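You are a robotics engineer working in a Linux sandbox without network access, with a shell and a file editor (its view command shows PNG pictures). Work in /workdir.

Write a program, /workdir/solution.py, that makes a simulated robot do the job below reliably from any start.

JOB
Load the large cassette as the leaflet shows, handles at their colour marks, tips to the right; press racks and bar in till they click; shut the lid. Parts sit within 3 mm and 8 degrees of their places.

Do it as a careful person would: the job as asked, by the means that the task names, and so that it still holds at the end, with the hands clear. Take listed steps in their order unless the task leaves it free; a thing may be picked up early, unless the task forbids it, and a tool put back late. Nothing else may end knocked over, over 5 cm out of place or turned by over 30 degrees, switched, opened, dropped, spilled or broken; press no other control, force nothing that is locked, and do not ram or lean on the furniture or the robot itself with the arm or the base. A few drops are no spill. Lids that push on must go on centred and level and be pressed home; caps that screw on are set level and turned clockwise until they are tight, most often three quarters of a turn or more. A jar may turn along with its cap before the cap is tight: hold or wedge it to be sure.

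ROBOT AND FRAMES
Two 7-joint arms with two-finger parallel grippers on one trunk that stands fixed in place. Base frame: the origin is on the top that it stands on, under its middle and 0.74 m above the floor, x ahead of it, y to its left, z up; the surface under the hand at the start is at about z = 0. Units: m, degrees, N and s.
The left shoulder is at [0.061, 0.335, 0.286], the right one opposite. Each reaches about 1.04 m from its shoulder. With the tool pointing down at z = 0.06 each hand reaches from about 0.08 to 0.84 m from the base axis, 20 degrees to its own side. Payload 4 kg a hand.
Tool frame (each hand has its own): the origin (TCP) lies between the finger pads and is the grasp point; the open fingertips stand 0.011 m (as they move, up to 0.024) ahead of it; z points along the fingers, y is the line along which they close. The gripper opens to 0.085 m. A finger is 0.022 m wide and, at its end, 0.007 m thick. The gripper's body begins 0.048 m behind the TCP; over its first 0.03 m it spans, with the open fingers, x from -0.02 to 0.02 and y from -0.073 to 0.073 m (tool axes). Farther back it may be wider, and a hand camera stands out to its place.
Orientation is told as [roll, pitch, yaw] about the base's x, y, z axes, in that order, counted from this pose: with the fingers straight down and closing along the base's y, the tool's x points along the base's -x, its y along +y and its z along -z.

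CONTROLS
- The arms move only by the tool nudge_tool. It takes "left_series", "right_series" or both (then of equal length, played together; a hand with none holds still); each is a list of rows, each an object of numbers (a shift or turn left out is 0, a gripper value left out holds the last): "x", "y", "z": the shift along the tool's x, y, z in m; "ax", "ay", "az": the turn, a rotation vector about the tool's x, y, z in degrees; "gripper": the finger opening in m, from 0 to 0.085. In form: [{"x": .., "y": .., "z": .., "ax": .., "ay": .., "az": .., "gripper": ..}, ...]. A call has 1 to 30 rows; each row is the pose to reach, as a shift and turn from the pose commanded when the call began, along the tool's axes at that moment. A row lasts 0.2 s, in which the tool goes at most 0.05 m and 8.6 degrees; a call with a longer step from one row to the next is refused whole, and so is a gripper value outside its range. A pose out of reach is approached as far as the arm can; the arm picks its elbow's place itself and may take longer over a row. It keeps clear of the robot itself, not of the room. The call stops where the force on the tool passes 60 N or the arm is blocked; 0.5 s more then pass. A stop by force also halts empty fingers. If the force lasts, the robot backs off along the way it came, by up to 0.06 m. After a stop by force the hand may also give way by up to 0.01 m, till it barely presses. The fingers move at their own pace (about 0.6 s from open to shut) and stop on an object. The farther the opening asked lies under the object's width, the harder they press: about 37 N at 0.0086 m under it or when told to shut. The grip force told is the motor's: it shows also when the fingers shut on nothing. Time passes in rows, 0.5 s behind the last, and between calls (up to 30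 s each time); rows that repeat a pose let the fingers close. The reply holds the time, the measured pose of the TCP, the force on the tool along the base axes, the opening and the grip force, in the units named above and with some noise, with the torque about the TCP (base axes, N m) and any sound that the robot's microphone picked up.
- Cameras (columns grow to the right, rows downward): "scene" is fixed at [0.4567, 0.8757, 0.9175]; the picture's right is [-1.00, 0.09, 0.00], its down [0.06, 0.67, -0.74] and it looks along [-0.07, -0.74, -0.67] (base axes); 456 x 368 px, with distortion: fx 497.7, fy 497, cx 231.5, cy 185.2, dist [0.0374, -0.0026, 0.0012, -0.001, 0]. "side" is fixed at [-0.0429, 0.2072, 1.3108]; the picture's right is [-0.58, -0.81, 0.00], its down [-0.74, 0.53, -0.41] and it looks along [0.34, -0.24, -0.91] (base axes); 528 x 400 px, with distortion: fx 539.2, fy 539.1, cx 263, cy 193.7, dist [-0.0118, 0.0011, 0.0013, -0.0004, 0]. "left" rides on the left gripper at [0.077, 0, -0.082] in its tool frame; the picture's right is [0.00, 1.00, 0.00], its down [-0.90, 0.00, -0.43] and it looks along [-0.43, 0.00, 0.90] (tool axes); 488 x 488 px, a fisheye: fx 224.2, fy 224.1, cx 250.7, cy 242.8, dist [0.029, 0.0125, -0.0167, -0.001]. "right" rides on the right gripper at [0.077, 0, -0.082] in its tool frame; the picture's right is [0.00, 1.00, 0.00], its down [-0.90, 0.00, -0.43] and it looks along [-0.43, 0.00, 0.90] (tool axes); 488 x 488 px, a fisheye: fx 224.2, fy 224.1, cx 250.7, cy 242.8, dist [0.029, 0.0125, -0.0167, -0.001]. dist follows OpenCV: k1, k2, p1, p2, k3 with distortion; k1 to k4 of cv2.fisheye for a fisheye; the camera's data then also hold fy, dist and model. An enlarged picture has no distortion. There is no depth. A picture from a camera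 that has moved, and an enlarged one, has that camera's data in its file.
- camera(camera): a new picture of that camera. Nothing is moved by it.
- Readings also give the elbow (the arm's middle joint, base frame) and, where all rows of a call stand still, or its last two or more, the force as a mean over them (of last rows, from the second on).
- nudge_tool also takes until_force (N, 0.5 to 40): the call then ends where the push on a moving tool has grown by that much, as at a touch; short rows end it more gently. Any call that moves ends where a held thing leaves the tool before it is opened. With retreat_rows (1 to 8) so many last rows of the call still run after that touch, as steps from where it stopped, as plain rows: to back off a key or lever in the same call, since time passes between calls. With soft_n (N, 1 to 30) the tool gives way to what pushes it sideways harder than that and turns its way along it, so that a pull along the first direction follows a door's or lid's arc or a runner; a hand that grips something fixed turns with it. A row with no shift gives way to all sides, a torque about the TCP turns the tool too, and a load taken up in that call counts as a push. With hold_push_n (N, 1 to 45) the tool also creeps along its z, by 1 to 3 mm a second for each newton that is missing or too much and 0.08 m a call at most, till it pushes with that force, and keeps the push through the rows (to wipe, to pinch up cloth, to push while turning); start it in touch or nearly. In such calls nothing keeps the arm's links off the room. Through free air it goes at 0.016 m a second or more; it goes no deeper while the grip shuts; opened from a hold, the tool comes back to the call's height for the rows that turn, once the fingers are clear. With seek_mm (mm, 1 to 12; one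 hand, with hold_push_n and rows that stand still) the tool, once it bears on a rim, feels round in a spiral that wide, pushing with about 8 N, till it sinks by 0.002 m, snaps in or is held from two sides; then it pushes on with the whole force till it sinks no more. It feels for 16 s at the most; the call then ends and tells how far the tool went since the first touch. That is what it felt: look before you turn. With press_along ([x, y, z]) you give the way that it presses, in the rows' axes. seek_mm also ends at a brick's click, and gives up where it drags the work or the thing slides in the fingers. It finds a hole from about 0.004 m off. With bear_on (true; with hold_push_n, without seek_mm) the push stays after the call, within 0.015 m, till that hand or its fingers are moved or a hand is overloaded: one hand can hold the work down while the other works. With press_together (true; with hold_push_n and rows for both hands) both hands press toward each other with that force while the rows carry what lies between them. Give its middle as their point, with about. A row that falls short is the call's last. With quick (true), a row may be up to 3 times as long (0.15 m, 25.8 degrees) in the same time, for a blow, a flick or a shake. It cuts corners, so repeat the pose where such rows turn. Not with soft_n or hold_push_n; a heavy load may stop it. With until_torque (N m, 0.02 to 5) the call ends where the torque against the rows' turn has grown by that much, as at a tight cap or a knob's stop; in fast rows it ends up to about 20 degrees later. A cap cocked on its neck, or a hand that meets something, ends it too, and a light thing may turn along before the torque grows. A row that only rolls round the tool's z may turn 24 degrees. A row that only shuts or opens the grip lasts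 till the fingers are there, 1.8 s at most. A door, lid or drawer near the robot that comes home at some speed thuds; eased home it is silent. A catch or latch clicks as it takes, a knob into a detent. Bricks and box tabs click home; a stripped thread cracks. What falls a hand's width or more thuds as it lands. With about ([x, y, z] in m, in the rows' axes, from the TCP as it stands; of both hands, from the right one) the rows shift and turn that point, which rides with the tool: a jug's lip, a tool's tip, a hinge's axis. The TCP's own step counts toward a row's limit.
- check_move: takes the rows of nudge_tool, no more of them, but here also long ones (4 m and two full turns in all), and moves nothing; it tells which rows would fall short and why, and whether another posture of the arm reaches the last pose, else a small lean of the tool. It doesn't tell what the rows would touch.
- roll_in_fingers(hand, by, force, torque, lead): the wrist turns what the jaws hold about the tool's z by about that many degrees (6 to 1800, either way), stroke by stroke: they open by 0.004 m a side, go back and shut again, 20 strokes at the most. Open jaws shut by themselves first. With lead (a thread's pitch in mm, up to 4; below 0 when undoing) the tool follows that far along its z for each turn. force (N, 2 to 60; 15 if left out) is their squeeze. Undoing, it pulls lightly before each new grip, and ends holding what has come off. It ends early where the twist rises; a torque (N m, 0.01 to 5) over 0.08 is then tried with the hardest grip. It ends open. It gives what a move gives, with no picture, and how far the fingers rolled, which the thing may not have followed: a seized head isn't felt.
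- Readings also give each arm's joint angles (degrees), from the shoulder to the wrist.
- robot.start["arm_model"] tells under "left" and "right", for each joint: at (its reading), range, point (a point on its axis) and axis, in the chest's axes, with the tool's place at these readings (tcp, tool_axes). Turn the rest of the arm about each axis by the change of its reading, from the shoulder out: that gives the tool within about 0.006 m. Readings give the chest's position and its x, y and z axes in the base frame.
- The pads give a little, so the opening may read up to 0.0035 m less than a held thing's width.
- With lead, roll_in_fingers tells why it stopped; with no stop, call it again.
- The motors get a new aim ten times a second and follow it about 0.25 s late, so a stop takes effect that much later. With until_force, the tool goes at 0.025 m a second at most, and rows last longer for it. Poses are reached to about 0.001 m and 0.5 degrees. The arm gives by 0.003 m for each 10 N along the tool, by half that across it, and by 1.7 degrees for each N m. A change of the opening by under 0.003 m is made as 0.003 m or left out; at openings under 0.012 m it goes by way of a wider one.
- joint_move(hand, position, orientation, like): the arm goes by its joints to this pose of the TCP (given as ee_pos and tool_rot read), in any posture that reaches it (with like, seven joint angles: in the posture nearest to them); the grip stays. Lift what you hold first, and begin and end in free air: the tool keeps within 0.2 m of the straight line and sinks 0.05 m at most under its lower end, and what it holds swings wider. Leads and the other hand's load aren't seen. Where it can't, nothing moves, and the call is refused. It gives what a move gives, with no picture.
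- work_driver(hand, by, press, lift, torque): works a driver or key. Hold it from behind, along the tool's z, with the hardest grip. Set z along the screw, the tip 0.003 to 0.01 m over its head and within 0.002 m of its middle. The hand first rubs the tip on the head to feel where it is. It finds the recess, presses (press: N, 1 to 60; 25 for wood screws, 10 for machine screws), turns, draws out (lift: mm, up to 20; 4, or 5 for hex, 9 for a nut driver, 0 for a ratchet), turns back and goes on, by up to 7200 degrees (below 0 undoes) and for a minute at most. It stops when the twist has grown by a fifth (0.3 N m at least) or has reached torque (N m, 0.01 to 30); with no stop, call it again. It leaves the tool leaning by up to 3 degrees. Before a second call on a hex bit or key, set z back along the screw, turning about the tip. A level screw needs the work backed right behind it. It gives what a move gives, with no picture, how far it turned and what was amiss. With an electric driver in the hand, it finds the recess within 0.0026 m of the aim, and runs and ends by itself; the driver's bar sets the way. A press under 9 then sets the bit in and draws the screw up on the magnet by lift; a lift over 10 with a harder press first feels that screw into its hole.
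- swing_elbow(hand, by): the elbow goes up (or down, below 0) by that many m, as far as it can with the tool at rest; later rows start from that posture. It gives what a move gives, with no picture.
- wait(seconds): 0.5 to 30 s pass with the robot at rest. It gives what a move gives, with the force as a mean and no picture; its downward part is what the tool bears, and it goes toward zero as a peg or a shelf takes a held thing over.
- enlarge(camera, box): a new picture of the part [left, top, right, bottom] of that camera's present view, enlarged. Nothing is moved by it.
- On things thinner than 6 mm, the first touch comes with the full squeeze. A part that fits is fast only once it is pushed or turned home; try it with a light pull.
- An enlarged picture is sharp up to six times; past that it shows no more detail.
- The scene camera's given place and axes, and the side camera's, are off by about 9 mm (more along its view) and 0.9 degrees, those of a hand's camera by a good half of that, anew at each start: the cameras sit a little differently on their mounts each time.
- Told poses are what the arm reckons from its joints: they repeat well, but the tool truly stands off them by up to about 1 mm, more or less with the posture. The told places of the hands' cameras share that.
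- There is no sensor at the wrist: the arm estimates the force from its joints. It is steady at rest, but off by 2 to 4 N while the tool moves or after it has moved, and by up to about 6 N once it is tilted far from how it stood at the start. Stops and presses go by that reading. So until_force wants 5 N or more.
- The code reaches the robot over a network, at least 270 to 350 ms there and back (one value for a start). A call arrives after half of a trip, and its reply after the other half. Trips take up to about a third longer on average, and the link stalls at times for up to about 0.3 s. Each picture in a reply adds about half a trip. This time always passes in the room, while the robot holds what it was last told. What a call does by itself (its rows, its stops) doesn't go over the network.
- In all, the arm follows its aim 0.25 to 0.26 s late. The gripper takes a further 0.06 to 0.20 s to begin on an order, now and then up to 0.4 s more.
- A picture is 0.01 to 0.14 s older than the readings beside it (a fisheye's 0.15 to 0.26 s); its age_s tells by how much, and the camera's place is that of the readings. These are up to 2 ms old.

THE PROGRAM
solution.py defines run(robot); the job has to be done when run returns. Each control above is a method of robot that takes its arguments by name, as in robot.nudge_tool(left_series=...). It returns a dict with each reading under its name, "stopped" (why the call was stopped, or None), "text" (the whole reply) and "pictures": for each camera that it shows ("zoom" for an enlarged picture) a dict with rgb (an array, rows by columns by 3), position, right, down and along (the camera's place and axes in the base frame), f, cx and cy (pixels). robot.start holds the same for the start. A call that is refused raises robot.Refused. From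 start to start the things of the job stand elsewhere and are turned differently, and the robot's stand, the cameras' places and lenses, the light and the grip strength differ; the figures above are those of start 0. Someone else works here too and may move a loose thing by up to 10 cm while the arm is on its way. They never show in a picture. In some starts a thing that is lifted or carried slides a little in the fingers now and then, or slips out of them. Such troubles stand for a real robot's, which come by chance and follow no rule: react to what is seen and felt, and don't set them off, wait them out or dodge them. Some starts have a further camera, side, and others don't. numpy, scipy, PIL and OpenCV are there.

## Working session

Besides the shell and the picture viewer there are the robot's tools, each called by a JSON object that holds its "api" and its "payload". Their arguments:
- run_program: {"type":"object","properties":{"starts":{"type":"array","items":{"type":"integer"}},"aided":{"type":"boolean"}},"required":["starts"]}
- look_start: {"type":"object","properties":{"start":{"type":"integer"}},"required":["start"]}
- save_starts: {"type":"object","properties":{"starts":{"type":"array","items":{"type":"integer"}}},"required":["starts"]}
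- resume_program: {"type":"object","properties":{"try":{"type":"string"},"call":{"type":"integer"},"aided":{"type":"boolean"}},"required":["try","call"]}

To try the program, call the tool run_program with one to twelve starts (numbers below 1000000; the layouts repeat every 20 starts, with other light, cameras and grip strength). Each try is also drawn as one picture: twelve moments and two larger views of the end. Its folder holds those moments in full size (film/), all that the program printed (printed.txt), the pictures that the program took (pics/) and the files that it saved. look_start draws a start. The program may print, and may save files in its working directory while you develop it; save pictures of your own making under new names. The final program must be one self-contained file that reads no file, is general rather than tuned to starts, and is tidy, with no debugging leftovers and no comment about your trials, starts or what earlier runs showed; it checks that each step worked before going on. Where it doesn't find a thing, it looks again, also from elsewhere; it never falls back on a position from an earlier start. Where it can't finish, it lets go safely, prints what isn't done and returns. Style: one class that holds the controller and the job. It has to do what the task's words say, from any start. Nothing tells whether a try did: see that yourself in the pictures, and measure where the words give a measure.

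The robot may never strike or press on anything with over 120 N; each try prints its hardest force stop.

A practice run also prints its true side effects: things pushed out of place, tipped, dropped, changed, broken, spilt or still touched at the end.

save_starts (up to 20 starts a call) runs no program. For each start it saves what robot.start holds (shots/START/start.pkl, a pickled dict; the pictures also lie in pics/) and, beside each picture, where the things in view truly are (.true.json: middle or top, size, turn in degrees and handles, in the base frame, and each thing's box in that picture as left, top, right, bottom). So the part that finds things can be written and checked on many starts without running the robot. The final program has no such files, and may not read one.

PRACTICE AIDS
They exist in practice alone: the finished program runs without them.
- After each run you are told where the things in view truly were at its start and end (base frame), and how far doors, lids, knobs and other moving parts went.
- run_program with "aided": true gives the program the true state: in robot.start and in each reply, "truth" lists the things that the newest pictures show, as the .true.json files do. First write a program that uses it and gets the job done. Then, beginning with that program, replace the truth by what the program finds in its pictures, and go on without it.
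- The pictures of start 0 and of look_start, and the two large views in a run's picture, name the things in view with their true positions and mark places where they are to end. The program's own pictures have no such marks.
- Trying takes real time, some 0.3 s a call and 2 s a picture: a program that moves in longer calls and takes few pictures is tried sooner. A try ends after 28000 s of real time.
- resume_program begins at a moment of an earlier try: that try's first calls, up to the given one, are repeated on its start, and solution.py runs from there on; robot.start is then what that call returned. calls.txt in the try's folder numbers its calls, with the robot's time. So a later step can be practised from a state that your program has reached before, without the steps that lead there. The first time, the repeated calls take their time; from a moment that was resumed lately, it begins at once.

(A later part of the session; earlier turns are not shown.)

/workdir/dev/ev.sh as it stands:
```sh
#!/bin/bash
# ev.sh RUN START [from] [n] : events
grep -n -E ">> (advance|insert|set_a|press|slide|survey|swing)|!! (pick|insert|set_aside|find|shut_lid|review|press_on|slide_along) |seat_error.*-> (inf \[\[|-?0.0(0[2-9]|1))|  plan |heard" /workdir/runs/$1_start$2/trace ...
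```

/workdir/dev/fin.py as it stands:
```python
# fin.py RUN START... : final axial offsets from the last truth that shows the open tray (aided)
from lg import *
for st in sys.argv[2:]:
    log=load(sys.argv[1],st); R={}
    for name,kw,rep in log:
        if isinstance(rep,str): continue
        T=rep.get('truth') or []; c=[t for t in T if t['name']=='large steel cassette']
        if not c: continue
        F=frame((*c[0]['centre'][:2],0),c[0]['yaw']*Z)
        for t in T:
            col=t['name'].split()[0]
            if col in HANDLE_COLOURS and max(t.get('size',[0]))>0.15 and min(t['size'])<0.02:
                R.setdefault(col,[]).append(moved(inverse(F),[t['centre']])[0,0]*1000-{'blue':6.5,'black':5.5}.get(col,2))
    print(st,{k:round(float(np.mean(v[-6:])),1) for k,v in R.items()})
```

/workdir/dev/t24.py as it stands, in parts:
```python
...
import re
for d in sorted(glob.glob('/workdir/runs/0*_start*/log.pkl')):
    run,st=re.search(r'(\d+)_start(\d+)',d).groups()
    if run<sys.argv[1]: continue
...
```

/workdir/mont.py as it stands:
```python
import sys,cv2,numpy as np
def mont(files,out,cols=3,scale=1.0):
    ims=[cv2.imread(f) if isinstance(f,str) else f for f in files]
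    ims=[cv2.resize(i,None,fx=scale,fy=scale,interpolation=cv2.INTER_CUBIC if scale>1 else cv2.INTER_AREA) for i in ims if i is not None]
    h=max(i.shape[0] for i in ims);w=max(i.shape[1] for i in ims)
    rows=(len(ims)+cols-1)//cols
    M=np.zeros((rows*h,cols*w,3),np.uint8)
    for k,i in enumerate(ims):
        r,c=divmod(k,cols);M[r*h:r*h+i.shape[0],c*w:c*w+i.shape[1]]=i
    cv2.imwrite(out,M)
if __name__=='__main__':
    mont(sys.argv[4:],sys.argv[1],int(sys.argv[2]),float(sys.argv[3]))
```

```bash
cd /workdir/dev; python fin.py 019 63 65 67 69 70 71 72 73 74 76 77 79 | tr -d "{}':," ; ./ev.sh 019 71 560 22; n=$(grep -n "fell short" ../runs/019_start71/trace.txt | head -1 | cut -d: -f1); sed -n "$((n-14)),$((n+24))p" ../runs/019_start71/trace.txt | grep -v "enlarge\|measure\|seat_err" | sed -e 's/, /,/g' -e 's/ nudge//' | cut -c1-260
```

```text
63 blue 1.0 yellow -0.0 red -0.4 green -0.7 purple -0.0 black -0.9
65 blue -1.3 yellow -0.7 red -0.5 green -1.4 purple -1.3 black -0.7
67 blue 0.2 yellow -0.9 red -1.6 green -1.4 purple -0.0 black -1.2
69 blue 0.7 yellow 0.2 red -1.0 green -1.0 purple 0.9 black -0.4
70 blue 0.3 yellow -0.3 red -0.5 green -0.6 purple -0.7 black -0.3
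71 blue 0.2 yellow -1.0 red -0.7 green -1.4 purple -0.1 black -1.2
72 blue 0.2 yellow 1.6 red 1.4 green 0.5 purple 0.4 black -1.1
73 blue 0.9 yellow 1.7 red -1.0 green 0.4 purple -0.2 black -0.5
74 blue 1.6 yellow 1.7 red 0.2 green -0.2 purple 0.4 black -0.6
76 blue 0.4 yellow -0.7 red -0.2 green -0.8 purple -0.4 black -1.4
77 blue -0.9 yellow -0.9 red -0.4 green -2.1 purple 0.5 black 0.3
79 blue 0.6 yellow -1.3 red 0.2 green -0.2 purple -1.6 black -1.6
562: !! insert the arm fell short
584:>> set_aside []
596:>> advance [blue P(.267 -.160 .019 y177 p-0 r-0)]
609:>> advance [yellow P(.269 -.135 .019 y176 p-0 r0)]
621:>> advance [holding bar P(.440 -.175 .005 y90 p0 r0)]
632: plan c=0 seat .000 y-90 r0 roll=0 g=P(.004 .000 .022 y-0 p-10 r180) 
644:>> insert []
646: !! insert the arm fell short
659: off black [[3.8,-0.5,6.9,0.0,0.9,-0.9]] 
668:>> set_aside []
681:>> advance [black P(.270 -.036 .025 y176 p-0 r0)]
690: !! find the arm fell short
702: off black [[3.8,-1.7,0.0,-0.0,-0.0,-0.9]] 
713:>> advance [black P(.270 -.034 .019 y176 p0 r-0)]
722: !! find the arm fell short
745:>> advance [holding bar P(.440 -.175 .005 y90 p0 r0)]
756: plan c=0 seat .000 y90 r0 roll=0 g=P(-.004 .000 .022 y180 p-10 r180) 
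769:>> insert []
773: !! insert the arm fell short
786: off black [[3.8,-0.6,6.0,0.0,0.7,-0.9]] 
795:>> set_aside []
806:>> advance [black P(.270 -.035 .025 y176 p-0 r-0)]
#301 t=567 [0.2423,-0.3673,0.0789] [0.2,-30.2,156.2] F [-0.5,-0.1,-0.6] g 0.0248 q [141,-35,155,127,12,51,-19] 
#303 t=569 [0.2293,-0.3603,0.054] [-0.3,-29.9,156.5] F [-2.7,1.3,-0.3] g 0.0248 q [138,-40,151,131,19,45,-27] 
#304 t=572 [0.2148,-0.355,0.0282] [0.3,-29.8,156.2] F [-0.4,1.4,1.5] g 0.0248 q [140,-44,154,134,22,38,-30] 
#305 t=574 [0.2155,-0.355,0.0278] [0.3,-29.7,156.1] F [-0.3,1.6,0.7] g 0.0141 q [140,-44,154,134,23,38,-30] 
#306 t=576 [0.2339,-0.363,0.0744] [0.2,-30.2,156.1] F [-2.0,4.1,-1.8] g 0.0141 q [136,-37,148,129,17,50,-26] 
   check_grasp  -> . in tool P(-0.0013 -0.0003 -0.0255 y0.4 p-30.0 r0.2) ov=0.90/1.00
>> insert []
#308 t=581 [0.3995,-0.2927,0.0837] [-3.3,-20.7,-175.3] F [-1.7,2.1,-1.2] g 0.0141 q [154,-45,138,106,26,63,-24] 
#309 swing t=582 [0.3996,-0.2931,0.0842] [-3.4,-20.7,-175.4] F [-3.0,3.5,-1.4] g 0.0141 q [165,-40,156,105,13,60,-11] right hand out of reach,approached as far as the arm can: row 1
#310 t=586 [0.4114,-0.1556,0.1022] [2.7,-21.1,-121.4] F [0.5,-0.6,1.0] g 0.0141 q [175,-60,110,98,56,89,-22] 
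#311 swing t=587 [0.4114,-0.1556,0.1021] [2.8,-21.1,-121.4] F [0.4,-0.9,0.7] g 0.0141 q [175,-60,110,98,56,89,-23] right hand out of reach,approached as far as the arm can: row 1
#312 t=588 [0.4134,-0.147,0.1043] [3.3,-21.6,-117.8] F [0.4,1.2,0.3] g 0.0141 q [175,-71,96,97,64,103,-28] right hand out of reach,approached as far as the arm can: row 2 (row 2: joint 1 at its end (1 is at the shoulder); short by 0.014 m and 6.0 degrees)
  !! insert the arm fell short
  !! advance the arm fell short
#313 t=590 [0.4133,-0.1474,0.1544] [3.3,-21.6,-117.8] F [0.2,2.4,-1.2] g 0.0141 q [175,-64,96,95,59,104,-24] 
>> review []
>> find_cassette []
#314 t=595 [0.2572,-0.1304,0.1875] [0.0,-0.1,-89.7] F [-1.8,0.5,-0.2] g 0.0141 q [164,-54,72,127,51,81,-23] 
#315 swing t=598 [0.2573,-0.1304,0.1873] [0.0,-0.1,-89.7] F [-0.7,1.0,-1.0] g 0.0141 q [173,-8,127,126,9,49,38] right hand out of reach,approached as far as the arm can: row 1
#317 t=602 [0.2349,-0.1813,0.2535] [-0.2,-0.2,-150.1] F [-1.2,3.0,-0.5] g 0.0141 q [151,17,131,125,-14,67,16] 
#318 swing t=604 [0.2351,-0.1809,0.2534] [-0.2,-0.2,-150.1] F [0.2,3.1,-1.8] g 0.0141 q [158,14,135,125,-11,66,12] right hand out of reach,approached as far as the arm can: row 1
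   fit_cassette  -> 0.7403 P(0.2563 -0.0983 0.0000 y177.1 p0.0 r0.0) 
>> set_aside []
   free_spot holding bar P(0.2359 -0.1800 0.2279 y-149.8 p-29.8 r-0.0) -> P(0.4400 -0.1750 0.0050 y90.0 p0.0 r0.0)  
#320 t=609 [0.4123,-0.1828,0.1899] [-11.0,-3.1,164.1] F [-3.1,0.7,1.3] g 0.0141 q [154,-21,132,114,6,48,-39] 
```

```bash
cd /workdir/dev; cat > t27.py <<'EOF'
from lg import *
import re
for d in sorted(glob.glob('/workdir/runs/0*_start*/log.pkl')):
    run,st=re.search(r'(\d+)_start(\d+)',d).groups()
    if run<sys.argv[1]: continue
    Q=[]
    for l in open(d.replace('log.pkl','trace.txt')):
        m=re.match(r'#(\d+) .* q (\[[^]]*\])',l)
        if m and int(m[1])>4: Q.append([int(m[1])]+eval(m[2]))
    Q=np.array(Q); sw=sum('swing t' in l for l in open(d.replace('log.pkl','trace.txt')))
    print(run,st,'q1',Q[:,1].min(),Q[:,1].max(),'q2min',Q[:,2].min(),'q3',Q[:,3].min(),Q[:,3].max(),'n>100:',(abs(Q[:,3])>100).sum(),'swings',sw)
EOF
python t27.py 017; grep -E "^#" ../runs/019_start71/trace.txt | grep " q " | sed -E -e 's/ t=[0-9]+//' -e 's/F \[[^]]*\] g [0-9.]*//' -e 's/, /,/g' -e 's/right hand out of reach.*/oor/' -e 's/([0-9]\.[0-9]{2})[0-9]+/\1/g' | awk '{n=substr($1,2)+0; if(n>=283 && n<=301) print}'
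```

```text
017 14 q1 -30 93 q2min -8 q3 -56 66 n>100: 0 swings 10
017 15 q1 -46 125 q2min -9 q3 -74 64 n>100: 0 swings 11
017 16 q1 -24 107 q2min -8 q3 -48 54 n>100: 0 swings 8
017 17 q1 -34 94 q2min -6 q3 -46 52 n>100: 0 swings 15
017 18 q1 -24 103 q2min -5 q3 -55 44 n>100: 0 swings 15
017 19 q1 -71 69 q2min -9 q3 -64 41 n>100: 0 swings 11
018 20 q1 -29 101 q2min -3 q3 -67 53 n>100: 0 swings 12
018 21 q1 -23 97 q2min -7 q3 -54 49 n>100: 0 swings 7
018 22 q1 -23 77 q2min -8 q3 -52 31 n>100: 0 swings 9
018 28 q1 -168 112 q2min -66 q3 -173 51 n>100: 92 swings 24
018 35 q1 -46 95 q2min -10 q3 -54 57 n>100: 0 swings 11
018 38 q1 -41 89 q2min -8 q3 -48 57 n>100: 0 swings 10
018 44 q1 -96 39 q2min -14 q3 -44 53 n>100: 0 swings 9
018 46 q1 -53 88 q2min -10 q3 -50 69 n>100: 0 swings 7
019 63 q1 -82 56 q2min -14 q3 -59 68 n>100: 0 swings 16
019 65 q1 -23 107 q2min -8 q3 -53 73 n>100: 0 swings 10
019 67 q1 -24 96 q2min -7 q3 -30 50 n>100: 0 swings 3
019 69 q1 -62 75 q2min -9 q3 -45 53 n>100: 0 swings 6
019 70 q1 -175 49 q2min -91 q3 -175 30 n>100: 262 swings 46
019 71 q1 -24 176 q2min -71 q3 -40 165 n>100: 128 swings 65
019 72 q1 -24 80 q2min -4 q3 -63 70 n>100: 0 swings 5
019 73 q1 -23 92 q2min -9 q3 -53 44 n>100: 0 swings 6
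019 74 q1 -28 93 q2min -8 q3 -67 66 n>100: 0 swings 15
019 76 q1 -50 109 q2min -7 q3 -50 57 n>100: 0 swings 5
019 77 q1 -50 93 q2min -8 q3 -49 57 n>100: 0 swings 12
019 79 q1 -69 66 q2min -10 q3 -64 33 n>100: 0 swings 8
#283 nudge [0.26,-0.06,0.03] [-0.1,-9.8,177.3]  q [66,37,29,122,-39,39,-10] 
#284 nudge [0.26,-0.06,0.05] [-0.1,-9.8,177.3]  q [67,35,31,120,-36,42,-13] 
#285 nudge [0.27,-0.06,0.08] [-0.1,-9.7,177.3]  q [70,32,35,119,-33,48,-15] 
#286 nudge [0.25,-0.17,0.18] [-0.3,0.0,-89.6]  q [60,2,23,130,-1,49,54] 
#288 nudge [0.32,-0.04,0.25] [-0.2,-0.4,-30.1]  q [60,14,16,101,-4,66,107] 
#290 nudge [0.30,-0.10,0.15] [0.0,0.2,-60.3]  q [60,16,22,120,-9,45,87] 
#292 nudge [0.26,-0.02,0.15] [0.1,-0.2,-90.1]  q [76,21,26,114,-12,48,46] 
#294 nudge [0.24,-0.42,0.14] [-0.2,0.5,-89.8]  q [78,-27,86,141,37,48,70] 
#295 swing [0.24,-0.42,0.14] [0.0,0.2,-89.9]  q [76,-11,98,142,18,38,98] oor
#297 nudge [0.22,-0.47,0.14] [-0.1,0.0,-149.9]  q [77,-8,117,140,12,37,61] 
#299 nudge [0.24,-0.36,0.07] [0.3,-30.3,156.1]  q [137,-37,149,127,16,52,-24] 
#300 swing [0.24,-0.36,0.07] [0.2,-30.2,156.2]  q [141,-35,155,127,12,51,-19] oor
#301 nudge [0.24,-0.36,0.07] [0.2,-30.2,156.2]  q [141,-35,155,127,12,51,-19] 
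```

```bash
cd /workdir/dev; cat > bf.sh <<'EOF'
#!/bin/bash
# bf.sh RUN START pattern [before] [nth] : lines before a setback
n=$(grep -n -E "!! (pick|insert|set_aside|find|shut_lid|review|press_on|slide_along|survey) .*$3" /workdir/runs/$1_start$2/trace.txt | sed -n "${5:-1}p" | cut -d: -f1)
sed -n "$((n-${4:-8})),${n}p" /workdir/runs/$1_start$2/trace.txt | grep -v "enlarge\|seat_err\|>> " | sed -E -e 's/, /,/g' -e 's/ nudge//' -e 's/ t=[0-9]+//' -e 's/ instrument//' -e 's/; the commanded.*//' -e 's/right hand out of reach,approached as far as the arm can/oor/' -e 's/ +/ /g' | cut -c1-${6:-200}
EOF
chmod +x bf.sh; ./bf.sh 019 76 blocked 9; echo; ./bf.sh 019 79 "fell short" 9; echo; ./bf.sh 019 79 "met some" 10; echo; ./bf.sh 019 77 "missed" 14;  ./bf.sh 019 77 "missed" 12 2 | grep -v "^#"
```

```text
 check_grasp -> . in tool P(0.0148 -0.0004 -0.0237 y-89.9 p-0.2 r93.2) ov=0.92/0.71
#42 [0.6409,-0.1567,0.0457] [0.1,75.2,-119.8] F [2.7,-2.5,-1.1] g 0.0144 q [-10,69,2,102,-107,74,171] 
#43 [0.6407,-0.1567,0.0306] [-1.3,75.5,-121.1] F [4.8,-1.6,-0.2] g 0.0144 q [-10,71,2,101,-107,75,172] 
#44 [0.6407,-0.1567,0.0306] [-1.3,75.5,-121.1] F [4.6,-1.6,-0.4] g 0.0184 q [-10,71,2,101,-107,75,172] 
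#45 [0.6308,-0.1736,0.0354] [-1.3,75.5,-121.1] F [4.6,0.4,-0.6] g 0.0184 q [-12,71,3,103,-105,76,172] 
#46 [0.6156,-0.193,0.0441] [-1.8,75.7,-121.2] F [5.0,-2.1,-2.3] g 0.0184 q [-14,70,4,105,-102,78,173] the right wrist leant on something,up to 14 N
#47 [0.6135,-0.1963,0.0436] [-1.3,73.9,-120.2] F [3.3,-3.9,-1.2] g 0.0184 q [-14,68,5,105,-101,77,172] the right wrist leant on something,up to 39 N | stopped in row 2 (right hand): the arm was blocke
 !! find stopped in row 2 (right hand): the arm was blocked


 measure first rack P(0.5098 -0.4897 0.0060 y105.0 p0.0 r90.0) -> True ov=0.93/1.00
 plan first rack P(0.5098 -0.4897 0.0060 y105.0 p0.0 r90.0) -> plan c=0.0 seat=None roll=18.0 g=P(-0.0000 0.0217 0.0187 y-90.0 p80.0 r-180.0) 
#53 [0.5381,-0.4812,0.0868] [0.1,-10.3,-165.1] F [-0.7,-0.2,0.1] g 0.0289 q [-14,45,1,82,5,62,27] 
#54 [0.538,-0.4815,0.0866] [0.1,-10.3,-165.0] F [-0.6,-0.2,0.1] g 0.0178 q [-14,45,1,82,5,62,27] 
#56 [0.5325,-0.4842,0.0572] [-0.1,-9.9,-165.0] F [0.1,-0.1,0.9] g 0.0178 q [-15,47,1,85,5,57,27] 
#57 [0.5295,-0.4842,0.0344] [0.0,-9.8,-165.0] F [0.7,0.5,0.8] g 0.0178 q [-15,49,1,86,5,54,27] stopped in row 10 (right hand): the force on the tool changed by as much as was asked
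 !! pick the fingers met something by the first rack

 measure holding bar P(0.4314 -0.3592 0.0070 y-176.8 p-0.0 r90.0) -> True ov=0.90/1.00
 plan holding bar P(0.4314 -0.3592 0.0070 y-176.8 p-0.0 r90.0) -> plan c=27.4 seat=None roll=40.0 g=P(-0.0654 0.0250 0.0000 y40.0 p0.0 r90.0) 
#360 [0.3837,-0.48,0.2514] [15.6,-3.9,108.8] F [-1.9,4.1,-0.2] g 0.0148 q [13,25,47,95,-8,80,-35] 
#361 swing [0.3835,-0.4801,0.2514] [15.5,-3.9,108.8] F [-1.0,3.8,-0.6] g 0.0148 q [9,23,40,95,-6,80,-38] oor: row 1
#362 [0.4088,-0.472,0.2505] [19.9,25.3,43.2] F [-1.6,3.0,1.2] g 0.0148 q [15,43,57,79,-14,100,-99] 
#363 swing [0.4088,-0.4721,0.2505] [20.0,25.2,43.4] F [1.0,2.6,-0.6] g 0.0148 q [1,36,27,79,-1,97,-115] oor: row 1
#364 [0.5347,-0.3531,0.0788] [0.4,40.3,3.2] F [0.4,1.6,1.0] g 0.0148 q [10,70,33,48,-20,108,-162] 
#365 [0.5348,-0.3532,0.0778] [0.4,40.3,3.2] F [1.0,1.0,0.0] g 0.0207 q [10,70,32,48,-20,108,-162] 
#367 [0.5172,-0.3553,0.0548] [0.0,40.0,2.9] F [0.2,2.6,0.7] g 0.0207 q [10,69,31,55,-19,101,-161] 
#368 [0.4987,-0.3579,0.032] [-0.1,39.9,3.4] F [0.3,2.4,1.2] g 0.0207 q [12,68,31,61,-19,96,-160] 
#369 [0.4988,-0.3579,0.0323] [-0.1,39.9,3.4] F [0.3,2.3,1.6] g 0.014 q [12,68,31,61,-19,96,-160] 
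 !! pick the fingers missed the holding bar
 measure holding bar P(0.4314 -0.3617 0.0070 y-177.8 p-0.0 r90.0) -> True ov=0.90/1.00
 plan holding bar P(0.4314 -0.3617 0.0070 y-177.8 p-0.0 r90.0) -> plan c=30.0 seat=None roll=40.0 g=P(-0.0654 0.0250 0.0000 y40.0 p0.0 r90.0) 
 !! pick the fingers missed the holding barsed: invalid option -- '9'
Usage: sed [OPTION]... {script-only-if-no-other-script} [input-file]...

  -n, --quiet, --silent
                 suppress automatic printing of pattern space
      --debug
                 annotate program execution
  -e script, --expression=script
                 add the script to the commands to be executed
  -f script-file, --file=script-file
                 add the contents of script-file to the commands to be executed
  --follow-symlinks
                 follow symlinks when processing in place
  -i[SUFFIX], --in-place[=SUFFIX]
                 edit files in place (makes backup if SUFFIX supplied)
  -l N, --line-length=N
                 specify the desired line-wrap length for the 'l' command
  --posix
                 disable all GNU extensions.
  -E, -r, --regexp-extended
                 use extended regular expressions in the script
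                 (for portability use POSIX -E).
  -s, --separate
                 consider files as separate rather than as a single,
                 continuous long stream.
      --sandbox
                 operate in sandbox mode (disable e/r/w commands).
  -u, --unbuffered
                 load minimal amounts of data from the input files and flush
                 the output buffers more often
  -z, --null-data
                 separate lines by NUL characters
      --help     display this help and exit
      --version  output version information and exit

If no -e, --expression, -f, or --file option is given, then the first
non-option argument is taken as the sed script to interpret.  All
remaining arguments are names of input files; if no input files are
specified, then the standard input is read.

GNU sed home page: <https://www.gnu.org/software/sed/>.
General help using GNU software: <https://www.gnu.org/gethelp/>.
```

```bash
cd /workdir; wc -l src/*.py; cat src/a_head.py src/b_arm.py
```

```text
  205 src/a_head.py
  359 src/b_arm.py
  456 src/c_see.py
  143 src/d_find.py
  123 src/e_plan.py
  206 src/f_do.py
  130 src/g_job.py
 1622 total
"""Load the large instrument cassette as its leaflet shows, and shut the lid.

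The right arm does the work, guided by its hand camera; the left arm stands aside.
Lengths are in metres, angles in degrees, and a pose is a 4 x 4 matrix.

The cassette's frame has its origin on the table, x to the right and y towards the hinge.
A part's frame has its origin in its middle and x along it (towards an instrument's tip).
"""
import itertools
import re
from types import SimpleNamespace

import cv2
import numpy as np
from scipy import ndimage
from scipy.spatial.transform import Rotation

X, Y, Z = np.eye(3)
DOWN = np.diag([-1.0, 1.0, -1.0, 1.0])

# The robot.
SHOULDER = np.array([0.06, -0.335, 0.286])
UPPER_ARM, FOREARM, HAND = 0.4208, 0.3143, 0.3095
HOME = (0.42, -0.2, 0.40)
LEFT_PARK = (0.25, 0.58, 0.40)
WIDE_OPEN = 0.085
FINGER_HALF_WIDTH = 0.011
STIFFNESS = 2800.0

# The room.
CEILING = 0.36
CELL = 0.02
ROOM_CORNER = np.array([-0.2, -1.1, 0.0])
ROOM_CELLS = (55, 85, 28)
SURVEY_SPOTS = ((0.33, 0.17), (0.33, -0.04), (0.36, -0.25), (0.33, -0.46), (0.26, -0.67))

# Hue and least saturation of each colour, once the table is balanced to TABLE_RGB.
TABLE_RGB = np.array([0.838, 1.0, 0.919])
HUES = {"red": (3, 0.33), "orange": (30, 0.42), "yellow": (52, 0.40), "green": (141, 0.36),
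        "teal": (186, 0.39), "blue": (215, 0.37), "purple": (264, 0.23)}
HANDLE_COLOURS = ("black", "purple", "green", "red", "yellow", "blue")

# The cassette.
FLOOR = 0.006
ROWS = (np.arange(6) - 2.5) * 0.025
MARK_X = -0.083
SLOTS_X = (-0.060, -0.014, 0.0, 0.014, 0.060, 0.072, 0.084)
SLOTS_Y = (-0.060, -0.020, 0.020, 0.060)
RACK_X, RACK_Z = 0.037, 0.0148
HANDLE_X, HANDLE_Z = -0.015, 0.019
BAR_Z = 0.0294
HINGE = (0.0, 0.092, 0.037)
LID_OPEN = 112.0
TOOTH = 0.0144

# Handling.
APPROACH = 0.06     # How far off the hand waits before it goes in.
BERTH = 0.02        # How far it keeps from things on its way.
DETOUR = 7.0        # The cost of setting a part aside to take it anew.
FULL_PRESS = 47.0   # The force at which a press gives up, in newtons.
ATTEMPTS = 30       # The most steps to be spent on one part.


def frame(shift=(0, 0, 0), turn=(0, 0, 0)):
    """Poses from shifts and rotation vectors."""
    shift, turn = np.broadcast_arrays(np.asarray(shift, float), np.asarray(turn, float))
    pose = np.zeros(shift.shape[:-1] + (4, 4))
    turns = Rotation.from_rotvec(np.radians(turn).reshape(-1, 3))
    pose[..., :3, :3] = turns.as_matrix().reshape(shift.shape + (3,))
    pose[..., :3, 3] = shift
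    pose[..., 3, 3] = 1
    return pose


def inverse(pose):
    return np.linalg.inv(pose)


def offset(origin, pose):
    """Shift and rotation vector that lead from origin to pose, along the origin's axes."""
    step = inverse(origin) @ pose
    return np.r_[step[:3, 3], Rotation.from_matrix(step[:3, :3]).as_rotvec(degrees=True)]


def moved(pose, points):
    """Points (n x 3) carried by a pose, or by each of several."""
    return np.asarray(points) @ np.swapaxes(pose[..., :3, :3], -1, -2) + pose[..., None, :3, 3]


def length(vectors):
    return np.linalg.norm(vectors, axis=-1)


def unit(vectors):
    return vectors / np.maximum(length(vectors), 1e-9)[..., None]


def wrap(angle):
    return (angle + 180) % 360 - 180


def bearing(vectors):
    return np.degrees(np.arctan2(vectors[..., 1], vectors[..., 0]))


def about(axis, angles):
    """Poses that turn about an axis."""
    return frame(turn=np.multiply.outer(angles, axis))


def roll_of(pose):
    """How far a frame is turned about its x axis, counted from z pointing up."""
    return np.degrees(np.arctan2(pose[2, 1], pose[2, 2]))


def grid(*axes):
    """All combinations of the given values, one to a row."""
    return np.stack(np.meshgrid(*axes, indexing="ij"), -1).reshape(-1, len(axes)).astype(float)


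def box(pose, middle, half, rounding=0.0):
    """A solid: a box about a point in the given frame, with a layer all round it."""
    return SimpleNamespace(pose=pose @ frame(middle), half=np.array(half), rounding=rounding)


def corners(solid, extra=0.0):
    half = solid.half + solid.rounding + extra
    return moved(solid.pose, grid((-1, 1), (-1, 1), (-1, 1)) * half)


def loft(rings):
    """A shape that spans rings of corners: its faces, and points along its edges."""
    vertices, count = np.vstack(rings), len(rings[0])
    loops = np.arange(len(vertices)).reshape(-1, count)
    sides = [[near[i - 1], near[i], far[i], far[i - 1]]
             for near, far in zip(loops, loops[1:]) for i in range(count)]
    edges = {frozenset((side[i - 1], side[i])) for side in sides for i in range(4)}
    rims = []
    for first, second in vertices[sorted(map(sorted, edges))]:
        steps = int(np.ceil(length(second - first) / 0.002))
        rims.append(first + np.outer((np.arange(steps) + 0.5) / steps, second - first))
    return SimpleNamespace(vertices=vertices, rims=np.vstack(rims), half=vertices.max(0),
                           faces=sides + [loops[0], loops[-1]])


def prism(outline, half_depth, axis):
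    """A flat outline drawn out along an axis; both are given in millimetres."""
    return loft([np.insert(np.array(outline, float), axis, side * half_depth, axis=1) / 1000
                 for side in (-1, 1)])


def lathe(*profile):
    """A round shape from places along x and radii, in millimetres."""
    return loft([np.insert(radius * RING, 0, x, axis=1) / 1000 for x, radius in profile])


def settle(misfit, slack, noise, start):
    """Robust least squares: values within about their slack of 0 that make misfit small."""
    slack = np.asarray(slack, float)
    values = start / slack
    for _ in range(4):
        errors = misfit(values * slack)
        slopes = np.stack([(misfit((values + 0.01 * nudge) * slack) - errors) / 0.01
                           for nudge in np.eye(len(slack))], 1)
        weighted = slopes.T * (0.1 / (noise ** 2 + errors ** 2))
        values = values - np.linalg.solve(weighted @ slopes + np.eye(len(slack)),
                                          weighted @ errors + values)
    return values * slack


def sample(image, pixels):
    """An image's values at pixels (column, row), interpolated."""
    return ndimage.map_coordinates(image, np.moveaxis(pixels[..., ::-1], -1, 0), order=1,
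                                   mode="nearest")


def lookup(mask, pixels):
    """A mask's values at pixels (column, row); beyond the picture, those at its border."""
    column, row = np.moveaxis(np.rint(pixels).astype(int).clip(0, len(mask) - 1), -1, 0)
    return mask[row, column]


def grown(mask, radius):
    """A mask widened by so many pixels."""
    return cv2.distanceTransform((~mask).astype(np.uint8), cv2.DIST_L2, 3) <= radius


RING = about(Z, np.arange(16) * 22.5)[:, :2, 0]
NOTCH = [(-7.2, 8.8), (-5.3, 6.1), (-5.3, 4.4), (-4.6, 1.75), (-2.65, -0.2), (0, -0.9),
         (2.65, -0.2), (4.6, 1.75), (5.3, 4.4), (5.3, 6.1), (7.2, 8.8)]
RACK = prism([(78, 8.8), (78, -8.8), (-78, -8.8), (-78, 8.8)]
             + [(1000 * row + x, z) for row in ROWS for x, z in NOTCH], 6, 1)
BAR = prism([(-86, -7), (86, -7), (86, 7), (-86, 7)], 5, 2)
TAB = prism([(-20, -9.5), (20, -9.5), (20, 9.5), (-20, 9.5)], 2, 2)
HANDLE = lathe((-60, 3.8), (-58.5, 5), (59.5, 5), (61.8, 4))
COLLAR = lathe((61.8, 4), (69, 1))

# Points on the edges of the cassette's colour marks and floor slots, with their outward normals.
PATCHES = ([(MARK_X, row, FLOOR + 0.00035, 0.013, 0.008) for row in ROWS]
           + [(x, y, FLOOR, 0.002, 0.016) for x in SLOTS_X for y in SLOTS_Y])
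EDGES = np.array([(x + side * half_x, y + share * half_y, z, side, 0, 0) if across else
                  (x + share * half_x, y + side * half_y, z, 0, side, 0)
                  for x, y, z, half_x, half_y in PATCHES for side in (-1, 1)
                  for across in (True, False)
                  for share in ((-0.7, -0.25, 0.25, 0.7) if across or half_x > 0.01 else (0,))])


class CassetteLoader:
    """Controls the robot and does the job. A step that goes wrong raises RuntimeError."""

    def __init__(self, robot):
        self.robot = robot
        self.reading = robot.start
        self.opening = WIDE_OPEN
        self.clicked = False
        self.lens = robot.start["pictures"]["right"]
        self.mount = inverse(self.tool) @ self.told_eye(self.lens)
        self.mount_error = np.eye(4)
        self.balance = None
        self.room = None
        self.survey_views = []
        self.cassette = None
        self.tray_in_doubt = False
        self.marks = HANDLE_COLOURS
        self.lid_angle = LID_OPEN
        self.latched = False
        self.rest = None
        self.held = None
        self.grasp = None
        self.racks = [self.new_part(f"{which} rack", "teal", RACK, RACK_Z)
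                      for which in ("first", "second")]
        self.instruments = [self.new_part(f"{colour} instrument", colour, HANDLE, HANDLE_Z)
                            for colour in HANDLE_COLOURS]
        self.bar = self.new_part("holding bar", "orange", BAR, BAR_Z)
        self.parts = self.racks + self.instruments + [self.bar]

    @staticmethod
    def new_part(name, colour, shape, seat_height):
        """A part's record; its seat is the pose in the cassette's frame where it has been put."""
        return SimpleNamespace(name=name, colour=colour, shape=shape, seat_height=seat_height,
                               pose=None, seat=None, plan=None, tried_grasps=[], detours=0,
                               presses=0, done=False)

    # ------------------------------------------------------------------ moving

    def pose_of(self, hand):
        turn = Rotation.from_euler("xyz", self.reading[f"{hand}_tool_rot"], degrees=True)
        return frame(self.reading[f"{hand}_ee_pos"], turn.as_rotvec(degrees=True)) @ DOWN

    @property
    def tool(self):
        return self.pose_of("right")

    @property
    def force(self):
        return np.array(self.reading["right_ft_force"])

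    def note(self, reading):
        """Keep the robot's newest reading, any click in it, and where the held part now is."""
        self.reading = reading
        self.clicked |= bool(re.search("heard:.*(click|snap)", reading["text"]))
        if self.held:
            self.held.pose = self.tool @ inverse(self.grasp)

    def nudge(self, steps, hand="right", **options):
        """Play steps (shift and turn along the tool's axes); True if nothing stopped them."""
        rows = [dict(zip(("x", "y", "z", "ax", "ay", "az"), map(float, step))) for step in steps]
        self.note(self.robot.nudge_tool(**{f"{hand}_series": rows}, **options))
        return not self.reading["stopped"]

    def set_fingers(self, opening):
        """Open or shut the fingers; a small change is exact only by way of a wider opening."""
        widths = [opening]
        if 0 < abs(opening - self.opening) < 0.0035:
            widths.insert(0, min(opening + 0.007, WIDE_OPEN))
        self.opening = opening
        self.note(self.robot.nudge_tool(right_series=[{"gripper": float(w)} for w in widths]))

    def follow(self, poses, hand="right"):
        """Run through up to 30 closely spaced poses in free air."""
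        start = self.pose_of(hand)
        if not self.nudge([offset(start, pose) for pose in poses], hand):
            raise RuntimeError(self.reading["stopped"])
        miss = offset(poses[-1], self.pose_of(hand))
        if length(miss[:3]) > 0.006 or length(miss[3:]) > 2.5:
            raise RuntimeError("the arm fell short")

    def raise_elbow(self):
        """Swing the elbow back up if it has drifted to one side."""
        if length(self.postures(self.tool[None])[1][0] - self.reading["right_elbow"]) > 0.09:
            self.note(self.robot.swing_elbow(hand="right", by=0.3))

    def glide(self, *goals, step=0.02):
        """Go straight from one pose to the next."""
        stops = (self.tool,) + goals
        self.follow(np.concatenate([self.line(a, b, step) for a, b in zip(stops, stops[1:])]))

    def feel(self, goal, force):
        """Go slowly towards a pose; True if the hand met something on the way."""
        steps = [offset(self.tool, pose) for pose in self.line(self.tool, goal, 0.003)]
        return not self.nudge(steps[:30], until_force=force)

    def sink(self, depth):
        """Move the hand's aim straight down (or up, below 0), whatever it bears on."""
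        return self.nudge([np.r_[-depth * self.tool[2, :3], 0, 0, 0]])

    def press(self, idle_force):
        """Press down in small steps until something clicks, then ease off."""
        for _ in range(18):
            if self.clicked or self.force[2] - idle_force > FULL_PRESS or not self.sink(0.002):
                break
        self.sink(min(idle_force - self.force[2], 0) / STIFFNESS)

    @staticmethod
    def line(start, goal, step):
        """Evenly spaced poses from start (left out) to goal."""
        change = offset(start, goal)
        count = int(max(length(change[:3]) / step, length(change[3:]) / 7)) + 1
        steps = np.outer(np.arange(1, count + 1) / count, change)
        return start @ frame(steps[:, :3], steps[:, 3:])

    def rise(self):
        """Take the hand well above the work."""
        if self.tool[2, 3] < 0.22:
            self.travel(frame((0.25 - self.tool[2, 3]) * Z) @ self.tool)

    def go_home(self):
        """Rise above everything, then go by the joints into an easy posture."""
        self.rise()
        self.glide(frame((HOME[2] - self.tool[2, 3]) * Z) @ self.tool, step=0.04)
        joints = self.postures(frame([HOME], 180 * Z) @ DOWN)[0][0]
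        self.note(self.robot.joint_move(hand="right", position=list(HOME),
                                        orientation=[0, 0, 180], like=joints.tolist()))

    def park_left_arm(self):
        start = self.pose_of("left")
        raised = frame((LEFT_PARK[2] - start[2, 3]) * Z) @ start
        self.follow(np.concatenate([self.line(start, raised, 0.04),
                                    self.line(raised, frame(LEFT_PARK) @ DOWN, 0.04)]), "left")

    # ------------------------------------------------------------------ the arm and its room

    @staticmethod
    def fingertip(opening):
        """How far the fingertips stand ahead of the grasp point."""
        return np.sqrt(0.0575 ** 2 - (opening / 2 - 0.0055) ** 2) - 0.0335

    def hand_balls(self, opening):
        """Balls (x, y, z, radius) that fill the hand, in the tool frame."""
        pad, tip = opening / 2, self.fingertip(opening)
        crank = (0.056 + 0.15 * pad, -0.066 - 0.45 * pad)
        links = [((pad + 0.0035, tip - 0.003), (pad + 0.0035, tip - 0.035), 0.0035, 0.0078, 9, 4),
                 ((pad + 0.009, tip - 0.012), (pad + 0.010, tip - 0.038), 0.005, 0.003, 5, 2),
                 ((pad + 0.008, tip - 0.044), (pad + 0.0255, tip - 0.051), 0.008, 0.007, 3, 2),
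                 ((pad + 0.0255, tip - 0.051), crank, 0.008, 0.006, 5, 2),
                 ((pad + 0.008, tip - 0.047), (0.013, -0.07), 0.009, 0.011, 4, 2),
                 (crank, (0.03, -0.085), 0.012, 0.006, 3, 2)]
        balls = [(x, side * y, z, radius)
                 for start, end, radius, reach, along, across in links
                 for y, z in np.linspace(start, end, along)
                 for x in np.linspace(-reach, reach, across) for side in (-1, 1)]
        balls += [(0, 0, z, 0.039) for z in (-0.087, -0.11, -0.135)]
        balls += [(0, 0, z, 0.048) for z in (-0.17, -0.2, -0.23, -0.26, -0.29, -0.32)]
        balls += [(0.077, 0, -0.095, 0.027), (0.05, 0, -0.12, 0.027)]
        balls += [(0.06, y, -0.17, 0.03) for y in (-0.025, 0, 0.025)]
        return np.array(balls)

    def laden_balls(self):
        """Balls that fill the hand as it is now, and the part that it holds."""
        balls = self.hand_balls(self.reading["right_grip_width"])
        if not self.held:
            return balls
        half = self.held.shape.half
        radius = half[1:].mean()
        front = half[0] + (0.043 if self.held.shape is HANDLE else 0)
        spine = np.outer(np.linspace(radius - half[0], front - radius, 22), X)
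        return np.r_[balls, np.c_[moved(inverse(self.grasp), spine), np.full(22, radius)]]

    def lid_pose(self, angle):
        """The lid's frame: its origin on the hinge, and the tab along -y."""
        return self.cassette @ frame(HINGE, -np.multiply.outer(angle, X))

    def lid_solid(self):
        return box(self.lid_pose(self.lid_angle), (0, -0.092, 0), (0.102, 0.09, 0.002))

    def walls(self):
        return ([box(self.cassette, (x, 0, 0.0175), (0.0018, 0.09, 0.0175))
                 for x in (-0.1003, 0.1003)]
                + [box(self.cassette, (0, y, 0.0175), (0.102, 0.0018, 0.0175))
                   for y in (-0.0883, 0.0883)])

    def cassette_solids(self):
        """The cassette's floor, its walls, the bar's holders and the racks' channels."""
        solids = [box(self.cassette, (0, 0, 0.003), (0.102, 0.09, 0.003))] + self.walls()
        for side in (-1, 1):
            solids += [box(self.cassette, (0, side * 0.083, 0.028), (0.011, 0.004, 0.006)),
                       box(self.cassette, (side * RACK_X, 0, 0.0085), (0.0095, 0.0815, 0.0025))]
        return solids

    def part_solids(self, part):
        """Solids that hold a part; a loose instrument may have its tip at either end."""
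        if part.shape is not HANDLE:
            return [box(part.pose, (0, 0, 0), part.shape.half)]
        tips = (0.081,) if part.seat is not None else (0.081, -0.081)
        return [box(part.pose, (0, 0, 0), (0.056, 0, 0), 0.005)] + [
            box(part.pose, (x, 0, 0), (0.021, 0.007, 0.003)) for x in tips]

    def loose_solids(self, without=None):
        """The parts, the instrument rest and the cassette's tray, as far as they are known."""
        solids = [solid for part in self.parts for solid in (
            self.part_solids(part) if part.pose is not None and part is not without else ())]
        if self.rest is not None:
            solids.append(box(self.rest, (0, 0, 0.002), (0.065, 0.098, 0.002)))
            solids += [box(self.rest, (x, 0, 0.01), (0.004, 0.098, 0.01)) for x in (-0.048, 0.048)]
        return solids + (self.cassette_solids() if self.cassette is not None else [])

    def solids(self, without=None, lid=True):
        """All that is known to be in the hand's way."""
        base = np.eye(4)
        solids = [box(base, (0.3, 0, -0.5), (2, 2, 0.5)),
                  box(base, (-0.02, 0, 0.4), (0, 0, 0.4), 0.06)]
        for y in (-SHOULDER[1], SHOULDER[1]):
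            solids += [box(base, (SHOULDER[0], y, 0.1), (0, 0, 0.1), 0.05),
                       box(base, (SHOULDER[0], y, 0.3), (0, 0, 0.05), 0.072)]
        if lid and self.cassette is not None:
            solids += [self.lid_solid(),
                       box(self.lid_pose(self.lid_angle), (0, -0.19, 0), (0.02, 0.01, 0.003))]
        return solids + self.loose_solids(without)

    @staticmethod
    def distance(points, solids):
        """How far each point is from the nearest solid; below 0 inside one."""
        columns = np.ascontiguousarray(points.reshape(-1, 3).T)
        nearest = np.full(columns.shape[1], np.inf)
        for solid in solids:
            over = abs(solid.pose[:3, :3].T @ (columns - solid.pose[:3, 3:])) - solid.half[:, None]
            gap = np.sqrt((over.clip(0) ** 2).sum(0)) + over.max(0).clip(None, 0)
            nearest = np.minimum(nearest, gap - solid.rounding)
        return nearest.reshape(points.shape[:-1])

    def room_distance(self, points):
        """How far each point is from space that has not been seen to be empty."""
        if self.room is None:
            return points[..., 2] - CEILING
        cells = np.moveaxis((points - ROOM_CORNER) / CELL, -1, 0)
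        return ndimage.map_coordinates(self.room, cells, order=1, mode="nearest")

    @staticmethod
    def twist(poses):
        """The hand's turn about the vertical, counted from the middle of the last joint's range."""
        wrist = poses[..., :3, 3] - HAND * poses[..., :3, 2]
        return wrap(CassetteLoader.coordinates(poses)[..., 5] - bearing(wrist - SHOULDER) - 180)

    @staticmethod
    def coordinates(poses):
        """Tool poses as position, lean from the vertical (two values) and yaw."""
        lean = np.degrees(np.arccos(-poses[..., 2, 2].clip(-1, 1)))[..., None]
        lean = lean * unit(np.cross(-Z, poses[..., :3, 2]))
        yaw = bearing((frame(turn=-lean) @ poses @ DOWN)[..., :3, 0])
        return np.concatenate([poses[..., :3, 3], lean[..., :2], yaw[..., None]], -1)

    @staticmethod
    def poses_at(coordinates):
        lean = frame(coordinates[..., :3], coordinates[..., 3:] * (1, 1, 0))
        return lean @ frame(turn=coordinates[..., 3:] * Z) @ DOWN

    def postures(self, poses):
        """For each tool pose, the posture with the elbow up: its joint angles, elbow and cost."""
        wrist = poses[:, :3, 3] - HAND * poses[:, :3, 2] - SHOULDER
        span, heading = length(wrist), bearing(wrist)
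        spread, bend = (np.degrees(np.arccos(np.clip(cosine, -1, 1))) for cosine in (
            (UPPER_ARM ** 2 + span ** 2 - FOREARM ** 2) / (2 * UPPER_ARM * span),
            (span ** 2 - UPPER_ARM ** 2 - FOREARM ** 2) / (2 * UPPER_ARM * FOREARM)))
        stoop = np.degrees(np.arccos(wrist[:, 2] / span)) - spread
        upper = about(Z, heading) @ about(Y, stoop)
        hand = inverse(upper @ about(Y, bend)) @ poses * (-1, -1, 1, 1)
        swivel, flex = -bearing(hand[:, :3, 2]), np.degrees(np.arccos(hand[:, 2, 2].clip(-1, 1)))
        twist = self.twist(poses)
        roll = twist + wrap(-bearing(hand[:, 2, :2] * (-1, 1)) - twist)
        excess = [(0.275 - span) / 0.009, (span - 0.69) / 0.011, (abs(swivel) - 100) / 15,
                  (22 - flex) / 5, (flex - 95) / 6, (abs(roll) - 140) / 17, (12 - stoop) / 25]
        return (np.c_[heading, stoop, 0 * span, bend, swivel, flex, roll],
                SHOULDER + UPPER_ARM * upper[:, :3, 2],
                sum(np.maximum(over, 0) ** 2 for over in excess))

    def strain(self, poses, balls, solids, margin):
        """Costs of tool poses (n x 3): for the posture, for known solids and for unseen space."""
        _, elbow, posture = self.postures(poses)
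        wrist = poses[:, :3, 3] - HAND * poses[:, :3, 2]
        forearm = np.stack([wrist + share * (elbow - wrist) for share in (0.2, 0.45, 0.7, 1)], 1)
        points = np.concatenate([moved(poses, balls[:, :3]), forearm], 1)
        radii = np.r_[balls[:, 3], np.full(4, 0.06)]
        gaps = self.distance(points, solids) - radii
        known = 10 * np.maximum(1 - gaps / (margin + 0.25 * radii), 0).max(1) ** 2
        unseen = np.maximum(0.5 * margin + 1.2 * radii - self.room_distance(points), 0).max(1)
        return np.c_[posture, known, 150 * unseen + (unseen / 0.012) ** 2]

    def burden(self, stages, margin=0.001):
        """The cost of each candidate; a stage is its poses, the hand's balls and the solids."""
        costs = np.array([self.strain(*stage, margin) for stage in stages])
        return costs[..., 0].max(0) + costs[..., 1:].sum((0, 2))

    def easiest(self, costs, stages, margin=0.001):
        """The index and whole cost of the best candidate, given what each costs by itself."""
        bounds = costs + np.max([self.postures(poses)[2] for poses, _, _ in stages], axis=0)
        best = None, np.inf
        for chunk in np.array_split(bounds.argsort(), len(costs) // 100 + 1)[:80]:
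            if bounds[chunk[0]] < best[1]:
                totals = costs[chunk] + self.burden(
                    [(poses[chunk], balls, solids) for poses, balls, solids in stages], margin)
                best = min(best, (chunk[totals.argmin()], totals.min()), key=lambda pair: pair[1])
        return best

    def travel(self, goal):
        """Take the hand, and what it holds, to a pose by a short, low and clear way."""
        balls, solids = self.laden_balls(), self.solids(without=self.held)
        ends = np.array([self.tool, goal])
        start, end = self.coordinates(ends)
        twists = self.twist(ends)
        rolls = self.postures(ends)[0][:, 6]
        laps = 360 * round((self.reading["right_joint angles"][6] - rolls[0]) / 360)
        swing = twists[1] - twists[0] - laps
        end[5] = start[5] + swing + wrap(end[5] - start[5] - swing)
        at_ends = self.strain(ends, balls, solids, BERTH)
        pace = 0.03 if self.held else 0.04
        legs = {}

        def leg(a, b):
            key = tuple(np.r_[a, b].round(4))
            if key not in legs:
                count = int(max(length(b[:3] - a[:3]) / pace, abs(b[3:] - a[3:]).sum() / 7.5)) + 1
                poses = self.poses_at(np.linspace(a, b, 2 * count + 1)[1:])
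                # Only near its ends may the way come as close to known things as these do.
                shares = np.ones((len(poses), 2, 3))
                shares[..., 1] -= length(poses[:, None, :3, 3] - ends[:, :3, 3]) / 0.12
                excess = self.strain(poses, balls, solids, BERTH) - (shares.clip(0) * at_ends).max(1)
                legs[key] = poses[1::2], (excess.max(0) - 0.5).clip(0).sum()
            return legs[key]

        ring = np.radians(np.arange(0, 360, 45))
        asides = [np.zeros(6)] + [reach * np.r_[np.cos(angle), np.sin(angle), 0, 0, 0, 0]
                                  for reach in (0.07, 0.16) for angle in ring]
        routes = []
        for height, out, back in itertools.product(
                (0, 0.1, 0.14, 0.19, 0.25, 0.3, CEILING + 0.05), asides, asides):
            route = np.array([start, start + out, end + back, end])
            route[1:3, 2] = route[1:3, 2].clip(height)
            effort = length(np.diff(route[:, :3], axis=0)).sum()
            routes.append((effort + 0.03 * (out.any() + back.any()) + bool(self.held) * height,
                           route))
        best_cost, best_route = np.inf, None
        for cost, route in sorted(routes, key=lambda entry: entry[0]):
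            for first in (0, 2, 1):
                if cost < best_cost:
                    cost += 0.3 * leg(route[first], route[first + 1])[1]
            if cost < best_cost:
                best_cost, best_route = cost, route
        if best_cost > 6:
            raise RuntimeError("no clear way for the hand")
        poses = np.concatenate([leg(a, b)[0] for a, b in zip(best_route, best_route[1:])
                                if abs(a - b).max() > 1e-6] or [[goal]])
        for batch in np.array_split(poses, -(-len(poses) // 15)):
            self.follow(batch)
            self.raise_elbow()
```

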